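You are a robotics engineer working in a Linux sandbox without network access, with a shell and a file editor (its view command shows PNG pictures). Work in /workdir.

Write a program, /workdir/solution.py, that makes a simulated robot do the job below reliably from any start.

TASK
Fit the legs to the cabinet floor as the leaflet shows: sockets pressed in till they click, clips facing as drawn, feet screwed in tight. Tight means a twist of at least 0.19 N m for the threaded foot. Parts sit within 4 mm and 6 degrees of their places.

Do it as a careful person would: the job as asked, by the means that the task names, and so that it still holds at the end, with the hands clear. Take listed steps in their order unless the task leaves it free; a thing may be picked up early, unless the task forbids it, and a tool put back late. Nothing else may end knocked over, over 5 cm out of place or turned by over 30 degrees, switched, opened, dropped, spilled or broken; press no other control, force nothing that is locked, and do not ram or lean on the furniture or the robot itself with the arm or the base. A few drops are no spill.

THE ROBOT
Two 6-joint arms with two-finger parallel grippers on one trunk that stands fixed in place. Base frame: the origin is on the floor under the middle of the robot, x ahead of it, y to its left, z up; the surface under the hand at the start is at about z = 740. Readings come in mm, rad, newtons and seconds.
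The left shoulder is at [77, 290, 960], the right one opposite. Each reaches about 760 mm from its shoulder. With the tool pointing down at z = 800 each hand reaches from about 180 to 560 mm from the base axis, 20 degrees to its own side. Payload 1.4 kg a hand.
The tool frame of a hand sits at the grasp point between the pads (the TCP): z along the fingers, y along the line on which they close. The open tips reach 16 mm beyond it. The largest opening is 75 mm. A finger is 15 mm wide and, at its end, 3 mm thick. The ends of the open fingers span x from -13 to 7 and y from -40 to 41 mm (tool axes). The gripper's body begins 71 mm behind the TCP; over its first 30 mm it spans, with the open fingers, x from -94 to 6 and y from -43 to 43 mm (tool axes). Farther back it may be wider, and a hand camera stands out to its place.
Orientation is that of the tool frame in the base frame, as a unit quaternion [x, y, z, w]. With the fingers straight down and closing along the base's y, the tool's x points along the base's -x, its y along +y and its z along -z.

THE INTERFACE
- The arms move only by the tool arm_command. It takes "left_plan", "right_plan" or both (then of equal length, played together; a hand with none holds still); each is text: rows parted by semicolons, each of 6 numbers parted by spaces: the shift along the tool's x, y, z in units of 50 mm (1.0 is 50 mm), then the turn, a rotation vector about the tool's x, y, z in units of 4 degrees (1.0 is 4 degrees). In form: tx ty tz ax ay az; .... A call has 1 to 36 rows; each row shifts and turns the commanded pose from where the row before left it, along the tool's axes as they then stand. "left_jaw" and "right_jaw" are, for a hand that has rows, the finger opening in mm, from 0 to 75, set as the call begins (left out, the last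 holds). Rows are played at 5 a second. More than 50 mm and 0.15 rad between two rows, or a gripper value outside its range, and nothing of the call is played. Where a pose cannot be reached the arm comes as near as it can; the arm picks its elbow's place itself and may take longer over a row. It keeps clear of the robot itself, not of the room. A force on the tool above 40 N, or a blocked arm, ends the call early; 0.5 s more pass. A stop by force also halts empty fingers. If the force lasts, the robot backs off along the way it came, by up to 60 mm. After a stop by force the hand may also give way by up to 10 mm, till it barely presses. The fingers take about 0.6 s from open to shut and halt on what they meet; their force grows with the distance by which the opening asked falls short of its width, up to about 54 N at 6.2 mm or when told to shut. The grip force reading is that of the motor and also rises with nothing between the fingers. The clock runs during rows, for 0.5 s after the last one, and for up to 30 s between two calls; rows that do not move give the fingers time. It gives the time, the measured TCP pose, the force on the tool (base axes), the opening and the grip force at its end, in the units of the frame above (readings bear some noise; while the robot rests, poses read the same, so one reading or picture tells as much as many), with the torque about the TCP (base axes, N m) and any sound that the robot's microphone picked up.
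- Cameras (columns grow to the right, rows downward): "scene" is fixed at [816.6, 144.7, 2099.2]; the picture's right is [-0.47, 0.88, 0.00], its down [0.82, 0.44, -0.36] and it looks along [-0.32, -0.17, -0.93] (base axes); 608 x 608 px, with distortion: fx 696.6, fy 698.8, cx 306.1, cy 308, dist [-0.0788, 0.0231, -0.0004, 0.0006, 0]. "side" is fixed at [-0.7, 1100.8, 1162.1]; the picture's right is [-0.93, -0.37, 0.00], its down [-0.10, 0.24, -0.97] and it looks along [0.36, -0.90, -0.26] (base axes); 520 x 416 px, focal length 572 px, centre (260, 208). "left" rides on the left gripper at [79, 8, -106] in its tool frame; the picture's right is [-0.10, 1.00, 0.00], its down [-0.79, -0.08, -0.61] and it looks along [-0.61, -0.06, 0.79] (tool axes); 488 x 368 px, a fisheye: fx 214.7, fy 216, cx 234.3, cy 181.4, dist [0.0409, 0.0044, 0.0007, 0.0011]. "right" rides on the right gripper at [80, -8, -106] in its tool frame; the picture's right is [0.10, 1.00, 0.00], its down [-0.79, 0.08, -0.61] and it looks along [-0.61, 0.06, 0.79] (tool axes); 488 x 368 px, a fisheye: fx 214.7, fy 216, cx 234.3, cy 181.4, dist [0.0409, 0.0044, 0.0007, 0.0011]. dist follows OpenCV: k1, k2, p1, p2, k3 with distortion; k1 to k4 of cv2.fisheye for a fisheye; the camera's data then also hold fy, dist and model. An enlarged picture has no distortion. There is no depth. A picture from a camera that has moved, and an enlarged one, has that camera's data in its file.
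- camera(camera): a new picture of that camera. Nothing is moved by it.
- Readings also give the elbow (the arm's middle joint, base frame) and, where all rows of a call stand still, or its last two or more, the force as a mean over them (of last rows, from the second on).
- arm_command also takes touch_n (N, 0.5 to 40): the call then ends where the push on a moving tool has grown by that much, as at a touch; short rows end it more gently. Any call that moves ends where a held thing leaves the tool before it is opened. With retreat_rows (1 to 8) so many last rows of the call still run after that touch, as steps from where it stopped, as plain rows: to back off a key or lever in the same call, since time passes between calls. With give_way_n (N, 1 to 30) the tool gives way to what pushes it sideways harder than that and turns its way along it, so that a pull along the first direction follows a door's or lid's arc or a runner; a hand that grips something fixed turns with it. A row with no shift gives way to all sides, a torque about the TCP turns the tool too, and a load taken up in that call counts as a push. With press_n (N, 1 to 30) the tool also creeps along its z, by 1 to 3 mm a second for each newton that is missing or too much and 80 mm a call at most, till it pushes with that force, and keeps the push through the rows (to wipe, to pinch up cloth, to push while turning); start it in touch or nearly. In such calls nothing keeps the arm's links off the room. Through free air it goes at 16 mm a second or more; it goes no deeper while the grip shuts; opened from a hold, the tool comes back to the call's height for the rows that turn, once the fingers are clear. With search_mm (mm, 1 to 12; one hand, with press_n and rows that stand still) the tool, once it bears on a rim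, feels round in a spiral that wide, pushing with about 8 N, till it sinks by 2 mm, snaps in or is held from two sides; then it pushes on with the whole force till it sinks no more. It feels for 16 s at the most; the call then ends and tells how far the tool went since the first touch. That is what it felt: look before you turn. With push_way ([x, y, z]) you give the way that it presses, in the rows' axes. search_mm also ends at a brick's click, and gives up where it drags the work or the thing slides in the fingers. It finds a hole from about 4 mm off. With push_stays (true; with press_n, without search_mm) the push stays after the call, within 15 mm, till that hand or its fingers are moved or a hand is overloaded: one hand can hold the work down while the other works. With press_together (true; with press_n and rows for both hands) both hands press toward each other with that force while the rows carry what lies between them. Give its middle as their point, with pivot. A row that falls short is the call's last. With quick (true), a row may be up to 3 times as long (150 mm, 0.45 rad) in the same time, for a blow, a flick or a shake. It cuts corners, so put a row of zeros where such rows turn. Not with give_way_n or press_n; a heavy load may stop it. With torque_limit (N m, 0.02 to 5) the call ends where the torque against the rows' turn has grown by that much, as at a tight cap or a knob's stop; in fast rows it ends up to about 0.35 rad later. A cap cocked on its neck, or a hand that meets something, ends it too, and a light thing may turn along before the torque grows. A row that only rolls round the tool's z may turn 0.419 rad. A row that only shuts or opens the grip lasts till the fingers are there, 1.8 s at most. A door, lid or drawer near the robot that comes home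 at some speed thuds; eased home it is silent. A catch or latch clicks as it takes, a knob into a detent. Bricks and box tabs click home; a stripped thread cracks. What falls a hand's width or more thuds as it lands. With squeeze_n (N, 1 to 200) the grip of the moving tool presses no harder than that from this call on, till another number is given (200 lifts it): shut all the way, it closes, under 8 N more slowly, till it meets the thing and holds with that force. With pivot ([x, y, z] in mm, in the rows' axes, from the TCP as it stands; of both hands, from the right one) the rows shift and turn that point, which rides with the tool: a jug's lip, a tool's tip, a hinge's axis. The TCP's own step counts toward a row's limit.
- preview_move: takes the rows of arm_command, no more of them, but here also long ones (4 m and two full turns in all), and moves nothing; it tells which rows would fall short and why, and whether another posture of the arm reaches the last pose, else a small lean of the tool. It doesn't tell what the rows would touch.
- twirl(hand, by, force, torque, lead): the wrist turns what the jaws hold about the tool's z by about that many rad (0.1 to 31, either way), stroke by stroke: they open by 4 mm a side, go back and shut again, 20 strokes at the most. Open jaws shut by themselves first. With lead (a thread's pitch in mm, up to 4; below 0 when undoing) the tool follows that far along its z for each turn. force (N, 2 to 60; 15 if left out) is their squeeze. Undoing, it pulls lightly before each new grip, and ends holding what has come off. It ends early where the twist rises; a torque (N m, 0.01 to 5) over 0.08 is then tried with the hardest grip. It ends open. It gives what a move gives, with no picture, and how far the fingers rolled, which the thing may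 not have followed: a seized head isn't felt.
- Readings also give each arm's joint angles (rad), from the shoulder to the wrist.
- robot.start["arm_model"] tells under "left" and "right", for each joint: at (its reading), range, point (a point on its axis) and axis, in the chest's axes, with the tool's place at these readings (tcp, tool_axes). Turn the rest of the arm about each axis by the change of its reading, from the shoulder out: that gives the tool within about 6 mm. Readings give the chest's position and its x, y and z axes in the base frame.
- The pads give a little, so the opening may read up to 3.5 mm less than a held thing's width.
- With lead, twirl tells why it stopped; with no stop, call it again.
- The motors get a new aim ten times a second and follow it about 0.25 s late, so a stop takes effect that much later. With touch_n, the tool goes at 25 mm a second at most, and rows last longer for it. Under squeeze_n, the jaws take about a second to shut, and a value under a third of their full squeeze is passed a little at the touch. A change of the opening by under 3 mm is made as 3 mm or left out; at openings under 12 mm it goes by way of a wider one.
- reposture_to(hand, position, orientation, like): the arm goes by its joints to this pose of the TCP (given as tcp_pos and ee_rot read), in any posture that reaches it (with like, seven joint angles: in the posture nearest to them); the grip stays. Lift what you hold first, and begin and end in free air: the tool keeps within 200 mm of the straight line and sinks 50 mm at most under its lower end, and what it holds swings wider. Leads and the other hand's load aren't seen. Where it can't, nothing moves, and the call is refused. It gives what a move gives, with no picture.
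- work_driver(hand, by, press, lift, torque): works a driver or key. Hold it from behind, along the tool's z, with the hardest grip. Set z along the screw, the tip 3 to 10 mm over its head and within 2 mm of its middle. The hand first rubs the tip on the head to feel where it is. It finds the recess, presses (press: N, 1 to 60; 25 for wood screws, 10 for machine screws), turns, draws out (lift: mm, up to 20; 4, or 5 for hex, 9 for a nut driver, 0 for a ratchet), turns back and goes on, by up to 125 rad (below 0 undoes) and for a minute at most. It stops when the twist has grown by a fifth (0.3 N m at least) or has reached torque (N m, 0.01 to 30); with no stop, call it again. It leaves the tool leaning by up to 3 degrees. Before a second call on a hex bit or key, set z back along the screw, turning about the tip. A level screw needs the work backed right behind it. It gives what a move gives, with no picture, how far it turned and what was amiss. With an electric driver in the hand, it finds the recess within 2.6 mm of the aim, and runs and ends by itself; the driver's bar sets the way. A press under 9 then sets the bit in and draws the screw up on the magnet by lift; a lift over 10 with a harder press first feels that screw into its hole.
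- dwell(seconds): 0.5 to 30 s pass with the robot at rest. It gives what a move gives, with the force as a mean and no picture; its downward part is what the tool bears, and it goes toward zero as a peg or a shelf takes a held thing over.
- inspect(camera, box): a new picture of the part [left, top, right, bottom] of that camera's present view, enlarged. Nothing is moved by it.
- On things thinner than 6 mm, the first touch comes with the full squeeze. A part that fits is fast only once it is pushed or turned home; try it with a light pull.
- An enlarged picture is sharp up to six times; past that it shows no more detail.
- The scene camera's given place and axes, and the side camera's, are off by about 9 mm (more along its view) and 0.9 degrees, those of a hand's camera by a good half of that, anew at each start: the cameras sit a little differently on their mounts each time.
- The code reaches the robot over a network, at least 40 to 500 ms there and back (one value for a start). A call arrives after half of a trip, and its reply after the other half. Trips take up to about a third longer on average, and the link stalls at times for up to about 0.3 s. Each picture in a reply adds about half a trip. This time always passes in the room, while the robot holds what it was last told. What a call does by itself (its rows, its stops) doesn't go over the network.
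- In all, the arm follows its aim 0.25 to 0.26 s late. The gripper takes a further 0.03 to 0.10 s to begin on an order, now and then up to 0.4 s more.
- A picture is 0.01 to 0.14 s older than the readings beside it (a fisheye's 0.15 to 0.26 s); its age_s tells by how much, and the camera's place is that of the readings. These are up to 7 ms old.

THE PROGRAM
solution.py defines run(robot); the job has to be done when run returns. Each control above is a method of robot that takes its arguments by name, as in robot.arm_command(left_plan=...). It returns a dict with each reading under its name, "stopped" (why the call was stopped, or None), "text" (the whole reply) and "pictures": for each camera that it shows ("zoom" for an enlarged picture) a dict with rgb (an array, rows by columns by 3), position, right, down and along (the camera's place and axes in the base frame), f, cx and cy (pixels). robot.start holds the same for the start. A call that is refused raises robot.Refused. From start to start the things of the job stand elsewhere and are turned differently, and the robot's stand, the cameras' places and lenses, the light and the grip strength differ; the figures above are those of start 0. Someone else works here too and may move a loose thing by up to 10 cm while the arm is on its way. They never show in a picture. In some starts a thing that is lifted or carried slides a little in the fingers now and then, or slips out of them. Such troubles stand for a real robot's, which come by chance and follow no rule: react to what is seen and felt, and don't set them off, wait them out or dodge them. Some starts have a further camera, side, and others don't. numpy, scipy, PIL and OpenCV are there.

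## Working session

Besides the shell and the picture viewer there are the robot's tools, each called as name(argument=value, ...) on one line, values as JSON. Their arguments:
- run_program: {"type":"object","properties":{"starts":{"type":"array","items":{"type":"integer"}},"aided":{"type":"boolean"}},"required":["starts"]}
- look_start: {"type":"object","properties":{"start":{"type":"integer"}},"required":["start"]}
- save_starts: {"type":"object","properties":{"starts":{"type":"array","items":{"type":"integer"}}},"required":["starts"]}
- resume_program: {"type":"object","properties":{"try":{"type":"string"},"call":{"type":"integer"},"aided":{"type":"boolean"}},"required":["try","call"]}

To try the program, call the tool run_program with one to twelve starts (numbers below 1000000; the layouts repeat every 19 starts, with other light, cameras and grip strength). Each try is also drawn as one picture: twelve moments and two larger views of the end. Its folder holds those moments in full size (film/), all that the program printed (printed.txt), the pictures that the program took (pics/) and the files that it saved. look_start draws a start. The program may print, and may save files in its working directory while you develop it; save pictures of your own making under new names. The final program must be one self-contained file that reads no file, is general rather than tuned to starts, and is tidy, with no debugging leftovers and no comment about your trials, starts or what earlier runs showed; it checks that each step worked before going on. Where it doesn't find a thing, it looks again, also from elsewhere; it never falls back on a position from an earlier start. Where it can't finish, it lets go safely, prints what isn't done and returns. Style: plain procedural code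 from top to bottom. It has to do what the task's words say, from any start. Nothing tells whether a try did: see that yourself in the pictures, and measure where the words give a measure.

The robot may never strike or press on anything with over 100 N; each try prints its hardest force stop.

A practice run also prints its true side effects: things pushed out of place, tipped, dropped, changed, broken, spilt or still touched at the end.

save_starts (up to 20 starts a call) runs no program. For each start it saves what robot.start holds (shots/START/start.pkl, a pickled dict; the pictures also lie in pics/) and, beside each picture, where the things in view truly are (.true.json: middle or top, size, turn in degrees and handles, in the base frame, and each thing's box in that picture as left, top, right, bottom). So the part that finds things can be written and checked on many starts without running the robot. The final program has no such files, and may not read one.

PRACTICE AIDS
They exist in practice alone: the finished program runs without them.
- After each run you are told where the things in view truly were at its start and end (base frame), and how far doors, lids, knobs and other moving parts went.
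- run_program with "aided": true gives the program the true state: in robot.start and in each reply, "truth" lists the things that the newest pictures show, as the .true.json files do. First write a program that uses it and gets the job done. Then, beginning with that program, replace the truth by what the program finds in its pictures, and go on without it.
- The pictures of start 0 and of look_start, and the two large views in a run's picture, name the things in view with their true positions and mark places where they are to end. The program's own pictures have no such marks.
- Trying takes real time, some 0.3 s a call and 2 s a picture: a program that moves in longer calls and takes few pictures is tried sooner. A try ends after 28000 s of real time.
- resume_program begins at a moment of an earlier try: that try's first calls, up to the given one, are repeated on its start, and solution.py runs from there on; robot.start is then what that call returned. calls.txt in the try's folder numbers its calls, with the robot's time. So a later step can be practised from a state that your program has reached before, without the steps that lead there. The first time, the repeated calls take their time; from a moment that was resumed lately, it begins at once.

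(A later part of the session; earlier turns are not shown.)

run_program(starts=[128,129,132,116,115,122,119,120,127,130,114,126], aided=true)

```text
start 128: the program ran to its end; ended at 583 s after 277 calls; force stops 0; side effects: ul clip4 is still touched; picture: runs/050_start128/film.png
truly, at the start (base frame, mm): leg tube middle [392.0, 312.0, 804.0], turned -91.0 degrees; leg tube middle [378.0, -367.0, 804.0], turned -90.0 degrees; leg tube middle [444.0, 157.0, 804.0], turned -90.0 degrees; leg tube middle [444.0, -367.0, 804.0], turned -90.0 degrees; kickboard clip middle [202.0, 256.0, 759.0], turned -96.0 degrees; kickboard clip middle [207.0, -463.0, 759.0], turned -30.0 degrees; kickboard clip middle [250.0, 320.0, 759.0], turned 175.0 degrees; kickboard clip middle [285.0, -466.0, 759.0], turned -84.0 degrees; leg socket middle [215.0, 167.0, 772.0], turned -90.0 degrees; threaded foot middle [374.0, 206.0, 774.0], turned -91.0 degrees; leg socket middle [215.0, -377.0, 772.0], turned -90.0 degrees; threaded foot middle [372.0, -450.0, 774.0], turned -90.0 degrees; leg socket middle [278.0, 244.0, 772.0], turned 80.0 degrees; threaded foot middle [455.0, 240.0, 774.0], turned -90.0 degrees; leg socket middle [300.0, -377.0, 772.0], turned -90.0 degrees; threaded foot middle [455.0, -450.0, 774.0], turned -90.0 degrees
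truly, at the end (base frame, mm): leg tube middle [392.0, 312.0, 804.0], turned -91.0 degrees; leg tube middle [250.0, -266.0, 827.0], turned 130.0 degrees; leg tube middle [444.0, 157.0, 804.0], turned -90.0 degrees; leg tube middle [444.0, -367.0, 804.0], turned -90.0 degrees; kickboard clip middle [202.0, 256.0, 759.0], turned -96.0 degrees; kickboard clip middle [207.0, -463.0, 759.0], turned -30.0 degrees; kickboard clip middle [250.0, 320.0, 759.0], turned 175.0 degrees; kickboard clip middle [253.0, -254.0, 807.0], turned 167.0 degrees; leg socket middle [215.0, 167.0, 772.0], turned -90.0 degrees; threaded foot middle [374.0, 206.0, 774.0], turned -91.0 degrees; leg socket middle [251.0, -265.0, 779.0], turned -60.0 degrees; threaded foot middle [250.0, -267.0, 871.0], turned 145.0 degrees; leg socket middle [278.0, 244.0, 772.0], turned 80.0 degrees; threaded foot middle [455.0, 240.0, 774.0], turned -90.0 degrees; leg socket middle [300.0, -377.0, 772.0], turned -90.0 degrees; threaded foot middle [455.0, -450.0, 774.0], turned -90.0 degrees
 File "solution.py", line 1761, in rub
    keep(view_of(order(arm, "camera", camera=arm["hand"])["pictures"][arm["hand"]])) if DEV.get("watch") else None  #DEV
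                 ~~~~~^^^^^^^^^^^^^^^^^^^^^^^^^^^^^^^^^^^
  File "solution.py", line 500, in order
    q = np.array(reply[hand + "_joint angles"])[chain["used"]]
                 ~~~~~^^^^^^^^^^^^^^^^^^^^^^^^
KeyError: 'right_joint angles'

start 129: the program ran to its end; ended at 641 s after 364 calls; force stops 0; side effects: ul clip4 is still touched; picture: runs/050_start129/film.png
truly, at the start (base frame, mm): leg tube middle [378.0, 207.0, 804.0], turned -90.0 degrees; leg tube middle [378.0, -317.0, 804.0], turned -90.0 degrees; leg tube middle [332.0, 363.0, 804.0], turned -147.0 degrees; leg tube middle [444.0, -317.0, 804.0], turned -90.0 degrees; kickboard clip middle [196.0, 360.0, 759.0], turned 71.0 degrees; kickboard clip middle [202.0, -415.0, 759.0], turned -92.0 degrees; kickboard clip middle [285.0, 305.0, 759.0], turned -88.0 degrees; kickboard clip middle [285.0, -416.0, 759.0], turned -84.0 degrees; leg socket middle [212.0, 252.0, 772.0], turned -79.0 degrees; threaded foot middle [372.0, 290.0, 774.0], turned -90.0 degrees; leg socket middle [215.0, -327.0, 772.0], turned -90.0 degrees; threaded foot middle [372.0, -400.0, 774.0], turned -90.0 degrees; leg socket middle [300.0, 217.0, 772.0], turned -90.0 degrees; threaded foot middle [470.0, 327.0, 774.0], turned 68.0 degrees; leg socket middle [300.0, -327.0, 772.0], turned -90.0 degrees; threaded foot middle [455.0, -400.0, 774.0], turned -90.0 degrees
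truly, at the end (base frame, mm): leg tube middle [378.0, 207.0, 804.0], turned -90.0 degrees; leg tube middle [251.0, -215.0, 827.0], turned 141.0 degrees; leg tube middle [332.0, 363.0, 804.0], turned -147.0 degrees; leg tube middle [444.0, -317.0, 804.0], turned -90.0 degrees; kickboard clip middle [196.0, 360.0, 759.0], turned 71.0 degrees; kickboard clip middle [202.0, -415.0, 759.0], turned -92.0 degrees; kickboard clip middle [285.0, 305.0, 759.0], turned -88.0 degrees; kickboard clip middle [239.0, -210.0, 808.0], turned -111.0 degrees; leg socket middle [212.0, 252.0, 772.0], turned -79.0 degrees; threaded foot middle [372.0, 290.0, 774.0], turned -90.0 degrees; leg socket middle [250.0, -215.0, 780.0], turned -91.0 degrees; threaded foot middle [251.0, -215.0, 871.0], turned 158.0 degrees; leg socket middle [300.0, 217.0, 772.0], turned -90.0 degrees; threaded foot middle [470.0, 327.0, 774.0], turned 68.0 degrees; leg socket middle [300.0, -327.0, 772.0], turned -90.0 degrees; threaded foot middle [455.0, -400.0, 774.0], turned -90.0 degrees
 File "solution.py", line 1761, in rub
    keep(view_of(order(arm, "camera", camera=arm["hand"])["pictures"][arm["hand"]])) if DEV.get("watch") else None  #DEV
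                 ~~~~~^^^^^^^^^^^^^^^^^^^^^^^^^^^^^^^^^^^
  File "solution.py", line 500, in order
    q = np.array(reply[hand + "_joint angles"])[chain["used"]]
                 ~~~~~^^^^^^^^^^^^^^^^^^^^^^^^
KeyError: 'right_joint angles'

start 132: the program ran to its end; ended at 515 s after 271 calls; force stops 0; side effects: ul clip2 is still touched; picture: runs/050_start132/film.png
truly, at the start (base frame, mm): leg tube middle [377.0, 402.0, 804.0], turned -174.0 degrees; leg tube middle [378.0, -267.0, 804.0], turned -90.0 degrees; leg tube middle [444.0, 257.0, 804.0], turned -90.0 degrees; leg tube middle [444.0, -267.0, 804.0], turned -90.0 degrees; kickboard clip middle [202.0, 356.0, 759.0], turned -96.0 degrees; kickboard clip middle [202.0, -365.0, 759.0], turned -92.0 degrees; kickboard clip middle [300.0, 416.0, 759.0], turned 11.0 degrees; kickboard clip middle [275.0, -361.0, 759.0], turned 118.0 degrees; leg socket middle [215.0, 267.0, 772.0], turned -90.0 degrees; threaded foot middle [280.0, 349.0, 774.0], turned 90.0 degrees; leg socket middle [208.0, -284.0, 772.0], turned -170.0 degrees; threaded foot middle [375.0, -382.0, 774.0], turned -6.0 degrees; leg socket middle [330.0, 252.0, 773.0], turned 178.0 degrees; threaded foot middle [447.0, 392.0, 774.0], turned -111.0 degrees; leg socket middle [300.0, -277.0, 772.0], turned -90.0 degrees; threaded foot middle [455.0, -350.0, 774.0], turned -90.0 degrees
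truly, at the end (base frame, mm): leg tube middle [377.0, 402.0, 804.0], turned -174.0 degrees; leg tube middle [250.0, -165.0, 826.0], turned 143.0 degrees; leg tube middle [444.0, 257.0, 804.0], turned -90.0 degrees; leg tube middle [444.0, -267.0, 804.0], turned -90.0 degrees; kickboard clip middle [202.0, 356.0, 759.0], turned -96.0 degrees; kickboard clip middle [240.0, -158.0, 807.0], turned -129.0 degrees; kickboard clip middle [300.0, 416.0, 759.0], turned 11.0 degrees; kickboard clip middle [275.0, -361.0, 759.0], turned 118.0 degrees; leg socket middle [215.0, 267.0, 772.0], turned -90.0 degrees; threaded foot middle [280.0, 349.0, 774.0], turned 90.0 degrees; leg socket middle [208.0, -284.0, 772.0], turned -170.0 degrees; threaded foot middle [250.0, -165.0, 871.0], turned -67.0 degrees; leg socket middle [330.0, 252.0, 773.0], turned 178.0 degrees; threaded foot middle [447.0, 392.0, 774.0], turned -111.0 degrees; leg socket middle [250.0, -165.0, 779.0], turned -150.0 degrees; threaded foot middle [455.0, -350.0, 774.0], turned -90.0 degrees
 File "solution.py", line 1761, in rub
    keep(view_of(order(arm, "camera", camera=arm["hand"])["pictures"][arm["hand"]])) if DEV.get("watch") else None  #DEV
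                 ~~~~~^^^^^^^^^^^^^^^^^^^^^^^^^^^^^^^^^^^
  File "solution.py", line 500, in order
    q = np.array(reply[hand + "_joint angles"])[chain["used"]]
                 ~~~~~^^^^^^^^^^^^^^^^^^^^^^^^
KeyError: 'right_joint angles'

start 116: the program ran to its end; ended at 548 s after 275 calls; force stops 0; side effects: ul clip2 is still touched; picture: runs/050_start116/film.png
truly, at the start (base frame, mm): leg tube middle [289.0, 279.0, 804.0], turned -124.0 degrees; leg tube middle [428.0, -417.0, 804.0], turned -90.0 degrees; leg tube middle [494.0, 107.0, 804.0], turned -90.0 degrees; leg tube middle [494.0, -417.0, 804.0], turned -90.0 degrees; kickboard clip middle [252.0, 206.0, 759.0], turned -96.0 degrees; kickboard clip middle [252.0, -515.0, 759.0], turned -92.0 degrees; kickboard clip middle [335.0, 205.0, 759.0], turned -88.0 degrees; kickboard clip middle [335.0, -516.0, 759.0], turned -84.0 degrees; leg socket middle [243.0, 133.0, 772.0], turned 88.0 degrees; threaded foot middle [413.0, 270.0, 774.0], turned -75.0 degrees; leg socket middle [265.0, -427.0, 772.0], turned -90.0 degrees; threaded foot middle [422.0, -500.0, 774.0], turned -90.0 degrees; leg socket middle [350.0, 117.0, 772.0], turned -90.0 degrees; threaded foot middle [452.0, 178.0, 774.0], turned 64.0 degrees; leg socket middle [350.0, -427.0, 772.0], turned -90.0 degrees; threaded foot middle [505.0, -500.0, 774.0], turned -90.0 degrees
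truly, at the end (base frame, mm): leg tube middle [289.0, 279.0, 804.0], turned -124.0 degrees; leg tube middle [300.0, -315.0, 826.0], turned 118.0 degrees; leg tube middle [494.0, 107.0, 804.0], turned -90.0 degrees; leg tube middle [494.0, -417.0, 804.0], turned -90.0 degrees; kickboard clip middle [252.0, 206.0, 759.0], turned -96.0 degrees; kickboard clip middle [301.0, -303.0, 807.0], turned 171.0 degrees; kickboard clip middle [335.0, 205.0, 759.0], turned -88.0 degrees; kickboard clip middle [335.0, -516.0, 759.0], turned -84.0 degrees; leg socket middle [243.0, 133.0, 772.0], turned 88.0 degrees; threaded foot middle [413.0, 270.0, 774.0], turned -76.0 degrees; leg socket middle [300.0, -315.0, 779.0], turned -54.0 degrees; threaded foot middle [300.0, -315.0, 871.0], turned 135.0 degrees; leg socket middle [350.0, 117.0, 772.0], turned -90.0 degrees; threaded foot middle [452.0, 178.0, 774.0], turned 64.0 degrees; leg socket middle [350.0, -427.0, 772.0], turned -90.0 degrees; threaded foot middle [505.0, -500.0, 774.0], turned -90.0 degrees
 File "solution.py", line 1761, in rub
    keep(view_of(order(arm, "camera", camera=arm["hand"])["pictures"][arm["hand"]])) if DEV.get("watch") else None  #DEV
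                 ~~~~~^^^^^^^^^^^^^^^^^^^^^^^^^^^^^^^^^^^
  File "solution.py", line 500, in order
    q = np.array(reply[hand + "_joint angles"])[chain["used"]]
                 ~~~~~^^^^^^^^^^^^^^^^^^^^^^^^
KeyError: 'right_joint angles'

start 115: the program ran to its end; ended at 776 s after 366 calls; force stops 0; side effects: ul clip4 is still touched; picture: runs/050_start115/film.png
truly, at the start (base frame, mm): leg tube middle [396.0, 309.0, 804.0], turned 136.0 degrees; leg tube middle [378.0, -367.0, 804.0], turned -90.0 degrees; leg tube middle [461.0, 200.0, 804.0], turned -45.0 degrees; leg tube middle [444.0, -367.0, 804.0], turned -90.0 degrees; kickboard clip middle [275.0, 237.0, 759.0], turned 97.0 degrees; kickboard clip middle [202.0, -465.0, 759.0], turned -92.0 degrees; kickboard clip middle [485.0, 324.0, 757.0], turned 93.0 degrees; kickboard clip middle [285.0, -466.0, 759.0], turned -84.0 degrees; leg socket middle [215.0, 167.0, 772.0], turned -90.0 degrees; threaded foot middle [372.0, 240.0, 774.0], turned -90.0 degrees; leg socket middle [215.0, -377.0, 772.0], turned -90.0 degrees; threaded foot middle [372.0, -450.0, 774.0], turned -90.0 degrees; leg socket middle [300.0, 167.0, 772.0], turned -90.0 degrees; threaded foot middle [289.0, 322.0, 774.0], turned -51.0 degrees; leg socket middle [300.0, -377.0, 772.0], turned -90.0 degrees; threaded foot middle [455.0, -450.0, 774.0], turned -90.0 degrees
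truly, at the end (base frame, mm): leg tube middle [251.0, 55.0, 827.0], turned -64.0 degrees; leg tube middle [378.0, -367.0, 804.0], turned -90.0 degrees; leg tube middle [461.0, 200.0, 804.0], turned -45.0 degrees; leg tube middle [444.0, -367.0, 804.0], turned -90.0 degrees; kickboard clip middle [250.0, 68.0, 807.0], turned -178.0 degrees; kickboard clip middle [202.0, -465.0, 759.0], turned -92.0 degrees; kickboard clip middle [485.0, 324.0, 757.0], turned 94.0 degrees; kickboard clip middle [240.0, 60.0, 821.0], turned -111.0 degrees; leg socket middle [215.0, 167.0, 772.0], turned -90.0 degrees; threaded foot middle [251.0, 55.0, 871.0], turned 92.0 degrees; leg socket middle [215.0, -377.0, 772.0], turned -90.0 degrees; threaded foot middle [372.0, -450.0, 774.0], turned -90.0 degrees; leg socket middle [250.0, 55.0, 779.0], turned -110.0 degrees; threaded foot middle [289.0, 322.0, 774.0], turned -51.0 degrees; leg socket middle [300.0, -377.0, 772.0], turned -90.0 degrees; threaded foot middle [455.0, -450.0, 774.0], turned -90.0 degrees
 File "solution.py", line 1761, in rub
    keep(view_of(order(arm, "camera", camera=arm["hand"])["pictures"][arm["hand"]])) if DEV.get("watch") else None  #DEV
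                 ~~~~~^^^^^^^^^^^^^^^^^^^^^^^^^^^^^^^^^^^
  File "solution.py", line 500, in order
    q = np.array(reply[hand + "_joint angles"])[chain["used"]]
                 ~~~~~^^^^^^^^^^^^^^^^^^^^^^^^
KeyError: 'right_joint angles'

start 122: the program ran to its end; ended at 667 s after 387 calls; force stops 0; side effects: ul clip1 is still touched; picture: runs/050_start122/film.png
truly, at the start (base frame, mm): leg tube middle [378.0, 157.0, 804.0], turned -90.0 degrees; leg tube middle [378.0, -367.0, 804.0], turned -90.0 degrees; leg tube middle [445.0, 195.0, 804.0], turned -68.0 degrees; leg tube middle [444.0, -367.0, 804.0], turned -90.0 degrees; kickboard clip middle [409.0, 308.0, 759.0], turned 76.0 degrees; kickboard clip middle [202.0, -465.0, 759.0], turned -92.0 degrees; kickboard clip middle [286.0, 304.0, 759.0], turned 106.0 degrees; kickboard clip middle [285.0, -466.0, 759.0], turned -84.0 degrees; leg socket middle [215.0, 167.0, 772.0], turned -90.0 degrees; threaded foot middle [372.0, 240.0, 774.0], turned -90.0 degrees; leg socket middle [215.0, -377.0, 772.0], turned -90.0 degrees; threaded foot middle [372.0, -450.0, 774.0], turned -90.0 degrees; leg socket middle [318.0, 164.0, 772.0], turned -2.0 degrees; threaded foot middle [503.0, 269.0, 760.0], turned 107.0 degrees; leg socket middle [300.0, -377.0, 772.0], turned -90.0 degrees; threaded foot middle [451.0, -479.0, 774.0], turned -11.0 degrees
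truly, at the end (base frame, mm): leg tube middle [250.0, 55.0, 826.0], turned 69.0 degrees; leg tube middle [378.0, -367.0, 804.0], turned -90.0 degrees; leg tube middle [445.0, 195.0, 804.0], turned -68.0 degrees; leg tube middle [444.0, -367.0, 804.0], turned -90.0 degrees; kickboard clip middle [242.0, 63.0, 821.0], turned -136.0 degrees; kickboard clip middle [202.0, -465.0, 759.0], turned -92.0 degrees; kickboard clip middle [251.0, 68.0, 807.0], turned 180.0 degrees; kickboard clip middle [285.0, -466.0, 759.0], turned -84.0 degrees; leg socket middle [250.0, 55.0, 779.0], turned -113.0 degrees; threaded foot middle [250.0, 55.0, 871.0], turned 94.0 degrees; leg socket middle [215.0, -377.0, 772.0], turned -90.0 degrees; threaded foot middle [372.0, -450.0, 774.0], turned -90.0 degrees; leg socket middle [318.0, 164.0, 772.0], turned -2.0 degrees; threaded foot middle [503.0, 269.0, 760.0], turned 107.0 degrees; leg socket middle [300.0, -377.0, 772.0], turned -90.0 degrees; threaded foot middle [451.0, -479.0, 774.0], turned -11.0 degrees
  File "solution.py", line 1761, in rub
    keep(view_of(order(arm, "camera", camera=arm["hand"])["pictures"][arm["hand"]])) if DEV.get("watch") else None  #DEV
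                 ~~~~~^^^^^^^^^^^^^^^^^^^^^^^^^^^^^^^^^^^
  File "solution.py", line 500, in order
    q = np.array(reply[hand + "_joint angles"])[chain["used"]]
                 ~~~~~^^^^^^^^^^^^^^^^^^^^^^^^
KeyError: 'left_joint angles'

start 119: the program ran to its end; ended at 597 s after 320 calls; force stops 0; side effects: ul clip3 is still touched; picture: runs/050_start119/film.png
truly, at the start (base frame, mm): leg tube middle [274.0, 273.0, 804.0], turned -163.0 degrees; leg tube middle [428.0, -417.0, 804.0], turned -90.0 degrees; leg tube middle [494.0, 107.0, 804.0], turned -90.0 degrees; leg tube middle [494.0, -417.0, 804.0], turned -90.0 degrees; kickboard clip middle [271.0, 200.0, 759.0], turned -172.0 degrees; kickboard clip middle [252.0, -515.0, 759.0], turned -92.0 degrees; kickboard clip middle [259.0, 114.0, 759.0], turned -47.0 degrees; kickboard clip middle [335.0, -516.0, 759.0], turned -84.0 degrees; leg socket middle [409.0, 272.0, 772.0], turned 156.0 degrees; threaded foot middle [422.0, 190.0, 774.0], turned -90.0 degrees; leg socket middle [265.0, -427.0, 772.0], turned -90.0 degrees; threaded foot middle [422.0, -500.0, 774.0], turned -90.0 degrees; leg socket middle [504.0, 265.0, 772.0], turned -171.0 degrees; threaded foot middle [505.0, 190.0, 774.0], turned -90.0 degrees; leg socket middle [350.0, -427.0, 772.0], turned -90.0 degrees; threaded foot middle [505.0, -500.0, 774.0], turned -90.0 degrees
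truly, at the end (base frame, mm): leg tube middle [301.0, 6.0, 826.0], turned -19.0 degrees; leg tube middle [428.0, -417.0, 804.0], turned -90.0 degrees; leg tube middle [494.0, 107.0, 804.0], turned -90.0 degrees; leg tube middle [494.0, -417.0, 804.0], turned -90.0 degrees; kickboard clip middle [301.0, 18.0, 807.0], turned 179.0 degrees; kickboard clip middle [252.0, -514.0, 759.0], turned -92.0 degrees; kickboard clip middle [289.0, 9.0, 821.0], turned -109.0 degrees; kickboard clip middle [335.0, -516.0, 759.0], turned -84.0 degrees; leg socket middle [300.0, 5.0, 779.0], turned 107.0 degrees; threaded foot middle [301.0, 6.0, 871.0], turned 98.0 degrees; leg socket middle [265.0, -427.0, 772.0], turned -90.0 degrees; threaded foot middle [422.0, -500.0, 774.0], turned -90.0 degrees; leg socket middle [504.0, 265.0, 772.0], turned -171.0 degrees; threaded foot middle [505.0, 190.0, 774.0], turned -90.0 degrees; leg socket middle [350.0, -427.0, 772.0], turned -90.0 degrees; threaded foot middle [505.0, -500.0, 774.0], turned -90.0 degrees
  File "solution.py", line 1761, in rub
    keep(view_of(order(arm, "camera", camera=arm["hand"])["pictures"][arm["hand"]])) if DEV.get("watch") else None  #DEV
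                 ~~~~~^^^^^^^^^^^^^^^^^^^^^^^^^^^^^^^^^^^
  File "solution.py", line 500, in order
    q = np.array(reply[hand + "_joint angles"])[chain["used"]]
                 ~~~~~^^^^^^^^^^^^^^^^^^^^^^^^
KeyError: 'left_joint angles'

start 120: the program ran to its end; ended at 619 s after 298 calls; force stops 0; side effects: ul clip3 is still touched; picture: runs/050_start120/film.png
truly, at the start (base frame, mm): leg tube middle [517.0, 329.0, 804.0], turned -80.0 degrees; leg tube middle [478.0, -367.0, 804.0], turned -90.0 degrees; leg tube middle [463.0, 300.0, 804.0], turned -9.0 degrees; leg tube middle [544.0, -367.0, 804.0], turned -90.0 degrees; kickboard clip middle [302.0, 256.0, 759.0], turned -96.0 degrees; kickboard clip middle [302.0, -465.0, 759.0], turned -92.0 degrees; kickboard clip middle [399.0, 262.0, 759.0], turned -13.0 degrees; kickboard clip middle [385.0, -466.0, 759.0], turned -84.0 degrees; leg socket middle [315.0, 167.0, 772.0], turned -90.0 degrees; threaded foot middle [472.0, 240.0, 774.0], turned -90.0 degrees; leg socket middle [315.0, -377.0, 772.0], turned -90.0 degrees; threaded foot middle [472.0, -450.0, 774.0], turned -90.0 degrees; leg socket middle [400.0, 167.0, 772.0], turned -90.0 degrees; threaded foot middle [555.0, 240.0, 774.0], turned -90.0 degrees; leg socket middle [400.0, -377.0, 772.0], turned -90.0 degrees; threaded foot middle [555.0, -450.0, 774.0], turned -90.0 degrees
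truly, at the end (base frame, mm): leg tube middle [517.0, 329.0, 804.0], turned -80.0 degrees; leg tube middle [478.0, -367.0, 804.0], turned -90.0 degrees; leg tube middle [351.0, 54.0, 827.0], turned 133.0 degrees; leg tube middle [544.0, -367.0, 804.0], turned -90.0 degrees; kickboard clip middle [351.0, 68.0, 807.0], turned 176.0 degrees; kickboard clip middle [302.0, -465.0, 759.0], turned -92.0 degrees; kickboard clip middle [342.0, 63.0, 821.0], turned -134.0 degrees; kickboard clip middle [385.0, -466.0, 759.0], turned -84.0 degrees; leg socket middle [350.0, 55.0, 779.0], turned -103.0 degrees; threaded foot middle [351.0, 54.0, 871.0], turned 75.0 degrees; leg socket middle [315.0, -377.0, 772.0], turned -90.0 degrees; threaded foot middle [472.0, -450.0, 774.0], turned -90.0 degrees; leg socket middle [400.0, 167.0, 772.0], turned -90.0 degrees; threaded foot middle [555.0, 240.0, 774.0], turned -90.0 degrees; leg socket middle [400.0, -377.0, 772.0], turned -90.0 degrees; threaded foot middle [555.0, -450.0, 774.0], turned -90.0 degrees
  File "solution.py", line 1761, in rub
    keep(view_of(order(arm, "camera", camera=arm["hand"])["pictures"][arm["hand"]])) if DEV.get("watch") else None  #DEV
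                 ~~~~~^^^^^^^^^^^^^^^^^^^^^^^^^^^^^^^^^^^
  File "solution.py", line 500, in order
    q = np.array(reply[hand + "_joint angles"])[chain["used"]]
                 ~~~~~^^^^^^^^^^^^^^^^^^^^^^^^
KeyError: 'left_joint angles'

start 127: the program ran to its end; ended at 660 s after 340 calls; force stops 0; side effects: none; picture: runs/050_start127/film.png
truly, at the start (base frame, mm): leg tube middle [528.0, 157.0, 804.0], turned -90.0 degrees; leg tube middle [537.0, -416.0, 804.0], turned -24.0 degrees; leg tube middle [594.0, 157.0, 804.0], turned -90.0 degrees; leg tube middle [594.0, -367.0, 804.0], turned -90.0 degrees; kickboard clip middle [355.0, 272.0, 759.0], turned 99.0 degrees; kickboard clip middle [352.0, -465.0, 759.0], turned -92.0 degrees; kickboard clip middle [426.0, 310.0, 759.0], turned -141.0 degrees; kickboard clip middle [435.0, -466.0, 759.0], turned -84.0 degrees; leg socket middle [354.0, 180.0, 772.0], turned -1.0 degrees; threaded foot middle [590.0, 312.0, 774.0], turned 173.0 degrees; leg socket middle [365.0, -377.0, 772.0], turned -90.0 degrees; threaded foot middle [524.0, -483.0, 774.0], turned 1.0 degrees; leg socket middle [454.0, 185.0, 772.0], turned -171.0 degrees; threaded foot middle [605.0, 240.0, 774.0], turned -90.0 degrees; leg socket middle [450.0, -377.0, 772.0], turned -90.0 degrees; threaded foot middle [605.0, -450.0, 774.0], turned -90.0 degrees
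truly, at the end (base frame, mm): leg tube middle [400.0, 55.0, 826.0], turned 33.0 degrees; leg tube middle [537.0, -416.0, 804.0], turned -24.0 degrees; leg tube middle [594.0, 157.0, 804.0], turned -90.0 degrees; leg tube middle [594.0, -367.0, 804.0], turned -90.0 degrees; kickboard clip middle [392.0, 65.0, 821.0], turned -141.0 degrees; kickboard clip middle [352.0, -465.0, 759.0], turned -92.0 degrees; kickboard clip middle [400.0, 68.0, 807.0], turned 178.0 degrees; kickboard clip middle [435.0, -466.0, 759.0], turned -84.0 degrees; leg socket middle [400.0, 55.0, 779.0], turned -14.0 degrees; threaded foot middle [400.0, 55.0, 871.0], turned -22.0 degrees; leg socket middle [365.0, -377.0, 772.0], turned -90.0 degrees; threaded foot middle [524.0, -483.0, 774.0], turned 1.0 degrees; leg socket middle [454.0, 185.0, 772.0], turned -171.0 degrees; threaded foot middle [605.0, 240.0, 774.0], turned -90.0 degrees; leg socket middle [450.0, -377.0, 772.0], turned -90.0 degrees; threaded foot middle [605.0, -450.0, 774.0], turned -90.0 degrees
  File "solution.py", line 1761, in rub
    keep(view_of(order(arm, "camera", camera=arm["hand"])["pictures"][arm["hand"]])) if DEV.get("watch") else None  #DEV
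                 ~~~~~^^^^^^^^^^^^^^^^^^^^^^^^^^^^^^^^^^^
  File "solution.py", line 500, in order
    q = np.array(reply[hand + "_joint angles"])[chain["used"]]
                 ~~~~~^^^^^^^^^^^^^^^^^^^^^^^^
KeyError: 'left_joint angles'

start 130: the program ran to its end; ended at 605 s after 326 calls; force stops 0; side effects: none; picture: runs/050_start130/film.png
truly, at the start (base frame, mm): leg tube middle [528.0, 307.0, 804.0], turned -90.0 degrees; leg tube middle [528.0, -217.0, 804.0], turned -90.0 degrees; leg tube middle [594.0, 307.0, 804.0], turned -90.0 degrees; leg tube middle [594.0, -217.0, 804.0], turned -90.0 degrees; kickboard clip middle [359.0, 456.0, 759.0], turned -173.0 degrees; kickboard clip middle [352.0, -315.0, 759.0], turned -92.0 degrees; kickboard clip middle [597.0, 468.0, 759.0], turned -116.0 degrees; kickboard clip middle [435.0, -316.0, 759.0], turned -84.0 degrees; leg socket middle [370.0, 331.0, 772.0], turned -131.0 degrees; threaded foot middle [475.0, 417.0, 774.0], turned -175.0 degrees; leg socket middle [365.0, -227.0, 772.0], turned -90.0 degrees; threaded foot middle [522.0, -300.0, 774.0], turned -90.0 degrees; leg socket middle [450.0, 317.0, 772.0], turned -90.0 degrees; threaded foot middle [605.0, 390.0, 774.0], turned -90.0 degrees; leg socket middle [450.0, -227.0, 772.0], turned -90.0 degrees; threaded foot middle [605.0, -300.0, 774.0], turned -90.0 degrees
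truly, at the end (base frame, mm): leg tube middle [570.0, 205.0, 826.0], turned 93.0 degrees; leg tube middle [528.0, -217.0, 804.0], turned -90.0 degrees; leg tube middle [594.0, 307.0, 804.0], turned -90.0 degrees; leg tube middle [594.0, -217.0, 804.0], turned -90.0 degrees; kickboard clip middle [582.0, 211.0, 809.0], turned 117.0 degrees; kickboard clip middle [352.0, -315.0, 759.0], turned -92.0 degrees; kickboard clip middle [597.0, 467.0, 759.0], turned -116.0 degrees; kickboard clip middle [435.0, -316.0, 759.0], turned -84.0 degrees; leg socket middle [570.0, 205.0, 780.0], turned 105.0 degrees; threaded foot middle [570.0, 205.0, 871.0], turned 5.0 degrees; leg socket middle [365.0, -227.0, 772.0], turned -90.0 degrees; threaded foot middle [522.0, -300.0, 774.0], turned -90.0 degrees; leg socket middle [450.0, 317.0, 772.0], turned -90.0 degrees; threaded foot middle [605.0, 390.0, 774.0], turned -90.0 degrees; leg socket middle [450.0, -227.0, 772.0], turned -90.0 degrees; threaded foot middle [605.0, -300.0, 774.0], turned -90.0 degrees
Setback: there is no clear way for the arm
Setback: there is no clear way for the arm
Setback: there is no clear way for the arm
Setback: there is no clear way for the arm
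Setback: there is no clear way for the arm
Setback: there is no clear way for the arm
Setback: there is no clear way for the arm
Setback: there is no clear way for the arm
l last):
  File "solution.py", line 1978, in run
    try: work(*restore(DEV['robot'])) if DEV.get('resume') else real_run(DEV['robot'])
                                                                ~~~~~~~~^^^^^^^^^^^^^^
  File "solution.py", line 1923, in run
    work(arms, parts)
    ~~~~^^^^^^^^^^^^^
  File "<string>", line 25, in work
  File "<string>", line 25, in <lambda>
KeyError: 'goal'

start 114: the program ran to its end; ended at 647 s after 322 calls; force stops 0; side effects: none; picture: runs/050_start114/film.png
truly, at the start (base frame, mm): leg tube middle [478.0, 157.0, 804.0], turned -90.0 degrees; leg tube middle [478.0, -367.0, 804.0], turned -90.0 degrees; leg tube middle [544.0, 157.0, 804.0], turned -90.0 degrees; leg tube middle [544.0, -367.0, 804.0], turned -90.0 degrees; kickboard clip middle [291.0, 235.0, 759.0], turned 98.0 degrees; kickboard clip middle [302.0, -465.0, 759.0], turned -92.0 degrees; kickboard clip middle [397.0, 316.0, 759.0], turned 53.0 degrees; kickboard clip middle [385.0, -466.0, 759.0], turned -84.0 degrees; leg socket middle [315.0, 167.0, 772.0], turned -90.0 degrees; threaded foot middle [472.0, 240.0, 774.0], turned -90.0 degrees; leg socket middle [315.0, -377.0, 772.0], turned -90.0 degrees; threaded foot middle [472.0, -450.0, 774.0], turned -90.0 degrees; leg socket middle [400.0, 167.0, 772.0], turned -90.0 degrees; threaded foot middle [557.0, 286.0, 774.0], turned -153.0 degrees; leg socket middle [400.0, -377.0, 772.0], turned -90.0 degrees; threaded foot middle [555.0, -450.0, 774.0], turned -90.0 degrees
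truly, at the end (base frame, mm): leg tube middle [520.0, 55.0, 826.0], turned 9.0 degrees; leg tube middle [478.0, -367.0, 804.0], turned -90.0 degrees; leg tube middle [544.0, 157.0, 804.0], turned -90.0 degrees; leg tube middle [544.0, -367.0, 804.0], turned -90.0 degrees; kickboard clip middle [532.0, 61.0, 809.0], turned 114.0 degrees; kickboard clip middle [302.0, -465.0, 759.0], turned -92.0 degrees; kickboard clip middle [397.0, 316.0, 759.0], turned 53.0 degrees; kickboard clip middle [385.0, -466.0, 759.0], turned -84.0 degrees; leg socket middle [520.0, 55.0, 779.0], turned 160.0 degrees; threaded foot middle [520.0, 55.0, 871.0], turned 15.0 degrees; leg socket middle [315.0, -377.0, 772.0], turned -90.0 degrees; threaded foot middle [472.0, -450.0, 774.0], turned -90.0 degrees; leg socket middle [400.0, 167.0, 772.0], turned -90.0 degrees; threaded foot middle [557.0, 286.0, 774.0], turned -153.0 degrees; leg socket middle [400.0, -377.0, 772.0], turned -90.0 degrees; threaded foot middle [555.0, -450.0, 774.0], turned -90.0 degrees
Setback: a pose is out of reach
Setback: a pose is out of reach
Setback: a pose is out of reach
Setback: a pose is out of reach
Setback: a pose is out of reach
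Setback: a pose is out of reach
Setback: a pose is out of reach
Setback: a pose is out of reach
l last):
  File "solution.py", line 1978, in run
    try: work(*restore(DEV['robot'])) if DEV.get('resume') else real_run(DEV['robot'])
                                                                ~~~~~~~~^^^^^^^^^^^^^^
  File "solution.py", line 1923, in run
    work(arms, parts)
    ~~~~^^^^^^^^^^^^^
  File "<string>", line 25, in work
  File "<string>", line 25, in <lambda>
KeyError: 'goal'

start 126: the program ran to its end; ended at 862 s after 391 calls; force stops 0; side effects: none; picture: runs/050_start126/film.png
truly, at the start (base frame, mm): leg tube middle [364.0, 353.0, 804.0], turned 29.0 degrees; leg tube middle [528.0, -317.0, 804.0], turned -90.0 degrees; leg tube middle [594.0, 207.0, 804.0], turned -90.0 degrees; leg tube middle [594.0, -317.0, 804.0], turned -90.0 degrees; kickboard clip middle [504.0, 363.0, 759.0], turned -93.0 degrees; kickboard clip middle [352.0, -415.0, 759.0], turned -92.0 degrees; kickboard clip middle [435.0, 304.0, 759.0], turned -88.0 degrees; kickboard clip middle [435.0, -416.0, 759.0], turned -84.0 degrees; leg socket middle [351.0, 211.0, 772.0], turned 81.0 degrees; threaded foot middle [522.0, 290.0, 774.0], turned -90.0 degrees; leg socket middle [365.0, -327.0, 772.0], turned -90.0 degrees; threaded foot middle [522.0, -400.0, 774.0], turned -90.0 degrees; leg socket middle [450.0, 217.0, 772.0], turned -90.0 degrees; threaded foot middle [651.0, 303.0, 760.0], turned 53.0 degrees; leg socket middle [450.0, -327.0, 772.0], turned -90.0 degrees; threaded foot middle [605.0, -400.0, 774.0], turned -90.0 degrees
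truly, at the end (base frame, mm): leg tube middle [570.0, 105.0, 826.0], turned 109.0 degrees; leg tube middle [528.0, -317.0, 804.0], turned -90.0 degrees; leg tube middle [594.0, 207.0, 804.0], turned -90.0 degrees; leg tube middle [594.0, -317.0, 804.0], turned -90.0 degrees; kickboard clip middle [504.0, 364.0, 759.0], turned -93.0 degrees; kickboard clip middle [352.0, -415.0, 759.0], turned -92.0 degrees; kickboard clip middle [574.0, 92.0, 809.0], turned 16.0 degrees; kickboard clip middle [435.0, -416.0, 759.0], turned -84.0 degrees; leg socket middle [351.0, 211.0, 772.0], turned 81.0 degrees; threaded foot middle [570.0, 105.0, 871.0], turned 12.0 degrees; leg socket middle [365.0, -327.0, 772.0], turned -90.0 degrees; threaded foot middle [522.0, -400.0, 774.0], turned -90.0 degrees; leg socket middle [570.0, 105.0, 779.0], turned -102.0 degrees; threaded foot middle [651.0, 303.0, 760.0], turned 53.0 degrees; leg socket middle [450.0, -327.0, 772.0], turned -90.0 degrees; threaded foot middle [605.0, -400.0, 774.0], turned -90.0 degrees
Setback: a move was stopped
Setback: a move was stopped
Setback: a move was stopped
Setback: a move was stopped
Setback: a move was stopped
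Setback: a move was stopped
Setback: a move was stopped
Setback: a move was stopped
Not done: tightening the foot of the far left leg, setting a clip straight on the far left leg.
```

```bash
cd /workdir; grep -v "look \|settle\|floor" runs/050_start126/log.txt | tail -n 42 | cut -c1-230 | head -34; for s in 130 114; do echo; grep -v "look \|settle\|floor" runs/050_start$s/log.txt | grep -A8 "LEG tight" | cut -c1-200; done
```

```text
#252 t524 c48    LEG turn c(-1 14 z796 t15 y-175) t(1 1 z773 t1 y-46) f(1 1 z853 t1 y-94)
#257 t542 c48 turn -0.03 l [ 84.6 161.1 879.7] F [-4.8, -1.0, 16.5] Q [0.07, -0.1, 0.07] w 55.0  
#258 t542 c48    LEG turn c(0 14 z796 t14 y-179) t(0 0 z773 t0 y-56) f(0 0 z852 t1 y146)
#263 t560 c48 turn 0.01 l [ 85.9 161.1 880.4] F [-4.8, 0.0, 16.0] Q [0.14, -0.07, 0.11] w 54.6  
#264 t560 c48    LEG turn c(0 15 z796 t16 y-178) t(0 1 z773 t1 y-66) f(1 2 z850 t1 y26)
#269 t577 c48 turn 0.04 l [ 84.6 160.5 880.2] F [-4.2, -1.1, 17.1] Q [0.09, -0.04, 0.11] w 54.1  
#270 t577 c48    LEG turn c(0 14 z796 t15 y180) t(0 0 z773 t1 y-75) f(0 1 z849 t1 y-94)
#275 t593 c48 STOP stopped in row 21 (left hand): the arm was blocked; the commanded pose is now the measured one []
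#275 t593 c48 SETBACK a move was stopped 
#280 t605 c48 CHECKPOINT 280 done 16
#281 t605 c48 strokes (85.0, 160.0) left 13 pitch 45
#291 t631 c48 STOP stopped in row 21 (left hand): the arm was blocked; the commanded pose is now the measured one []
#291 t631 c48 SETBACK a move was stopped 
#296 t643 c48 CHECKPOINT 296 done 16
#297 t643 c48 strokes (85.0, 160.0) left 13 pitch 45
#308 t672 c48 STOP stopped in row 21 (left hand): the arm was blocked; the commanded pose is now the measured one []
#308 t672 c48 SETBACK a move was stopped 
#313 t684 c49 CHECKPOINT 313 done 16
#314 t684 c49 strokes (85.0, 160.0) left 13 pitch 45
#322 t707 c49 STOP stopped in row 21 (left hand): the arm was blocked; the commanded pose is now the measured one []
#322 t707 c49 SETBACK a move was stopped 
#327 t719 c49 CHECKPOINT 327 done 16
#328 t719 c49 strokes (85.0, 160.0) left 13 pitch 45
#337 t743 c49 STOP stopped in row 21 (left hand): the arm was blocked; the commanded pose is now the measured one []
#337 t743 c49 SETBACK a move was stopped 
#342 t754 c49 CHECKPOINT 342 done 16
#343 t754 c49 strokes (85.0, 160.0) left 13 pitch 45
#352 t778 c49 STOP stopped in row 21 (left hand): the arm was blocked; the commanded pose is now the measured one []
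#352 t778 c49 SETBACK a move was stopped 
#357 t790 c49 CHECKPOINT 357 done 16
#358 t790 c49 strokes (85.0, 160.0) left 13 pitch 45
#367 t814 c50 STOP stopped in row 21 (left hand): the arm was blocked; the commanded pose is now the measured one []
#367 t814 c50 SETBACK a move was stopped 
#372 t825 c50 CHECKPOINT 372 done 16

#301 t557 c33    LEG tight c(12 6 z796 t16 y117) t(0 0 z774 t0 y93) f(0 0 z849 t0 y5)
#301 t557 c33 CHECKPOINT 301 done 17
#306 t560 c34   socket [-0.54 -0.1   0.47] 127 128
#306 t560 c34   CLIP 306 (-1.0 -0.7 -0.1 | 0.5 16.4 -51.4) 65 124 [-164.  121.   92.]
#306 t560 c36 SETBACK there is no clear way for the arm 
#310 t571 c36 CHECKPOINT 310 done 17
#312 t571 c37 SETBACK there is no clear way for the arm 
#312 t571 c37 CHECKPOINT 312 done 17
#314 t571 c38 SETBACK there is no clear way for the arm 

#297 t600 c42    LEG tight c(12 6 z796 t15 y114) t(0 0 z774 t0 y9) f(0 0 z849 t0 y15)
#297 t600 c42 CHECKPOINT 297 done 17
#302 t605 c42   socket [0.51 0.03 0.22] 125 127
#302 t605 c43   CLIP 302 (-0.5 -0.5 -0.3 | 1.8 12.6 -59.0) 87 123 [-164.  109.  100.]
#302 t605 c43 SETBACK a pose is out of reach 
#306 t616 c43 CHECKPOINT 306 done 17
#308 t616 c43 SETBACK a pose is out of reach 
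#308 t616 c43 CHECKPOINT 308 done 17
#310 t616 c43 SETBACK a pose is out of reach 
```

```bash
cd /workdir; grep -h -A7 " RUB " runs/050_start*/log.txt | grep "RUB\|lifted\|creep" | cut -c1-200
```

```text
#351 t735 c50 RUB (-85.0, 160.0) 814.0 right 4 x [ 0.17  0.98 -0.05] z [-0.3   0.   -0.95] o 0 depth 2.1,-1.0 drop 2.0 (-0.5 0.1 0.7 | -0.3 -1.1 -22.0)
#364 t775 c50   creep [ 2.  0. -5. -7. -4.  4.] [-1.9 -0.5 -1.8]
#264 t529 c44 RUB (-85.0, -160.0) 800.0 right 12 x [-0.21  0.84  0.5 ] z [-0.18  0.47 -0.86] o 75 depth 0.5,1.0 drop 5.8 (-1.2 0.1 -0.3 | 0.6 12.9 -98.7)
#273 t548 c44   creep [-2. -3. -5. -3.  3. -1.] [-0.2 -1.7  2.5]
#274 t548 c44    LEG lifted c(1 12 z799 t4 y171) t(0 0 z774 t0 y118) f(0 0 z849 t0 y135)
#312 t583 c39 RUB (-85.0, 160.0) 814.0 left 3 x [ 0.2  -0.69 -0.7 ] z [-0.38  0.61 -0.7 ] o 75 depth 2.9,1.0 drop 6.4 (-0.9 0.4 0.4 | -0.3 14.9 -17.8)
#318 t597 c39   creep [ 1. -0.  1. -3. -6. -0.] [-1.3  0.6  1. ]
#319 t597 c39    LEG lifted c(1 13 z800 t0 y179) c(-11 4 z814 t0 y-109) t(1 1 z774 t0 y-19) f(1 1 z849 t0 y98)
#287 t588 c47 RUB (-85.0, 160.0) 814.0 left 6 x [-0.23 -0.88  0.42] z [-0.16 -0.39 -0.91] o 75 depth 2.9,-1.0 drop 2.0 (-0.4 0.2 0.3 | 1.0 -0.9 -43.6)
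#296 t617 c49   creep [ -3.  -1.  -5. -12.   6.  -1.] [-1.5 -0.5 -0.9]
#372 t645 c50 RUB (-85.0, 160.0) 814.0 left 6 x [-0.19 -0.98 -0.1 ] z [-0.26  0.15 -0.95] o 0 depth 2.9,-1.0 drop 3.1 (0.8 0.0 0.4 | 3.1 3.7 -46.2)
#329 t634 c63 RUB (-85.0, 160.0) 814.0 left 7 x [-0.23 -0.88  0.42] z [-0.16 -0.39 -0.91] o 75 depth 0.5,1.0 drop 2.3 (-0.4 -1.0 -0.3 | -1.8 1.1 -50.3)
#338 t660 c65   creep [-1.  1.  1.  2. -2.  0.] [-0.5 -0.2  0.9]
#268 t563 c53 RUB (-85.0, -160.0) 800.0 right 12 x [0.03 0.82 0.57] z [-0.04  0.57 -0.82] o 75 depth 2.1,1.0 drop 5.0 (-0.2 1.7 0.0 | 2.8 10.3 -104.1)
#275 t582 c53   creep [ 0. -5. -2.  5.  1. -2.] [-1.6 -0.9  1.3]
#276 t582 c53    LEG lifted c(2 11 z800 t1 y167) t(-1 -1 z774 t1 y130) f(-1 -2 z849 t1 y145)
#353 t620 c30 RUB (-85.0, -160.0) 800.0 right 4 x [0.03 0.82 0.57] z [-0.04  0.57 -0.82] o 75 depth 1.3,-1.0 drop 6.1 (-0.9 -0.3 0.1 | -0.0 13.7 -20.4)
#362 t640 c31   creep [ 1.  1. -5. -2.  1.  5.] [-1.5 -1.6 -0.9]
#363 t640 c31    LEG lifted c(-11 5 z800 t2 y-111) t(1 0 z774 t1 y141) f(1 0 z849 t1 y158)
#260 t494 c40 RUB (-85.0, -160.0) 800.0 right 3 x [0.03 0.82 0.57] z [-0.04  0.57 -0.82] o 75 depth 0.5,-1.0 drop 6.1 (-0.6 0.3 0.3 | 1.3 13.7 -39.4)
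#269 t514 c41   creep [ 1. -0.  1.  0.  1. -5.] [-0.3  0.2 -0.9]
```

```bash
cd /workdir; ls runs/050_start126; sed -n '270,277p;286,293p' runs/050_start126/calls.txt | cut -c1-250; grep -n "#28[1-9]\|#29[01]" runs/050_start126/log.txt | cut -c1-200; grep " turn " runs/050_start126/log.txt | grep -v LEG| cut -c1-150
```

```text
calls.txt
ck118.pkl
ck154.pkl
ck185.pkl
ck212.pkl
ck280.pkl
ck296.pkl
ck313.pkl
ck327.pkl
ck342.pkl
ck357.pkl
ck372.pkl
ck72.pkl
film
film.png
log.txt
pics
printed.txt
solution.py
views
w118.pkl
w154.pkl
w185.pkl
w212.pkl
w280.pkl
w296.pkl
w313.pkl
w327.pkl
w342.pkl
w357.pkl
w372.pkl
w72.pkl
270 576.9 s camera
271 578.5 s arm_command
272 579.6 s arm_command
273 585.6 s arm_command
274 587.3 s arm_command
275 592.7 s arm_command
276 593.6 s reposture_to
277 594.8 s arm_command
286 618.1 s reposture_to
287 620.7 s arm_command
288 623.0 s arm_command
289 624.1 s arm_command
290 625.8 s arm_command
291 631.2 s arm_command
292 632.1 s reposture_to
293 633.3 s arm_command
277:#281 t605 c48   floor (0.0 0.1 0.0 | 0.0 0.0 0.0) 336 336 [0.08 0.08]
278:#281 t605 c48 strokes (85.0, 160.0) left 13 pitch 45
279:#284 t614 c48   look 53/57 (0.9 -1.3 -0.0 | 0.1 -0.1 0.1) (0.6 -0.9 -0.3 | 0.1 -0.0 0.1)
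280:#285 t617 c48   settle 2.8 [-4.  7. 22. 18.  3. -8.]
281:#287 t621 c48   settle 0.2 [ 2.  1. -1. -0.  7.  1.]
282:#291 t631 c48 STOP stopped in row 21 (left hand): the arm was blocked; the commanded pose is now the measured one []
283:#291 t631 c48 SETBACK a move was stopped 
#221 t437 c48 turn -0.06 l [ 87.5 163.9 877.6] F [-5.0, -0.2, 15.1] Q [-0.03, -0.17, 0.07] w 54.3  
#227 t454 c48 turn 0.05 l [ 84.6 161.4 880.6] F [-5.2, 0.2, 17.5] Q [0.06, -0.03, 0.11] w 54.6  
#233 t472 c48 turn 0.07 l [ 85.3 161.6 881.1] F [-5.5, -0.2, 16.9] Q [0.1, -0.02, 0.14] w 53.9  
#239 t489 c48 turn -0.01 l [ 84.7 162.  881. ] F [-4.6, 0.4, 16.8] Q [0.11, -0.06, 0.07] w 54.6  
#245 t506 c48 turn 0.02 l [ 84.3 161.4 881.6] F [-4.8, 0.1, 17.9] Q [0.1, -0.03, 0.08] w 54.6  
#251 t524 c48 turn -0.01 l [ 85.6 161.2 880.7] F [-4.8, 0.0, 16.6] Q [0.06, -0.1, 0.09] w 54.1  
#257 t542 c48 turn -0.03 l [ 84.6 161.1 879.7] F [-4.8, -1.0, 16.5] Q [0.07, -0.1, 0.07] w 55.0  
#263 t560 c48 turn 0.01 l [ 85.9 161.1 880.4] F [-4.8, 0.0, 16.0] Q [0.14, -0.07, 0.11] w 54.6  
#269 t577 c48 turn 0.04 l [ 84.6 160.5 880.2] F [-4.2, -1.1, 17.1] Q [0.09, -0.04, 0.11] w 54.1  
```

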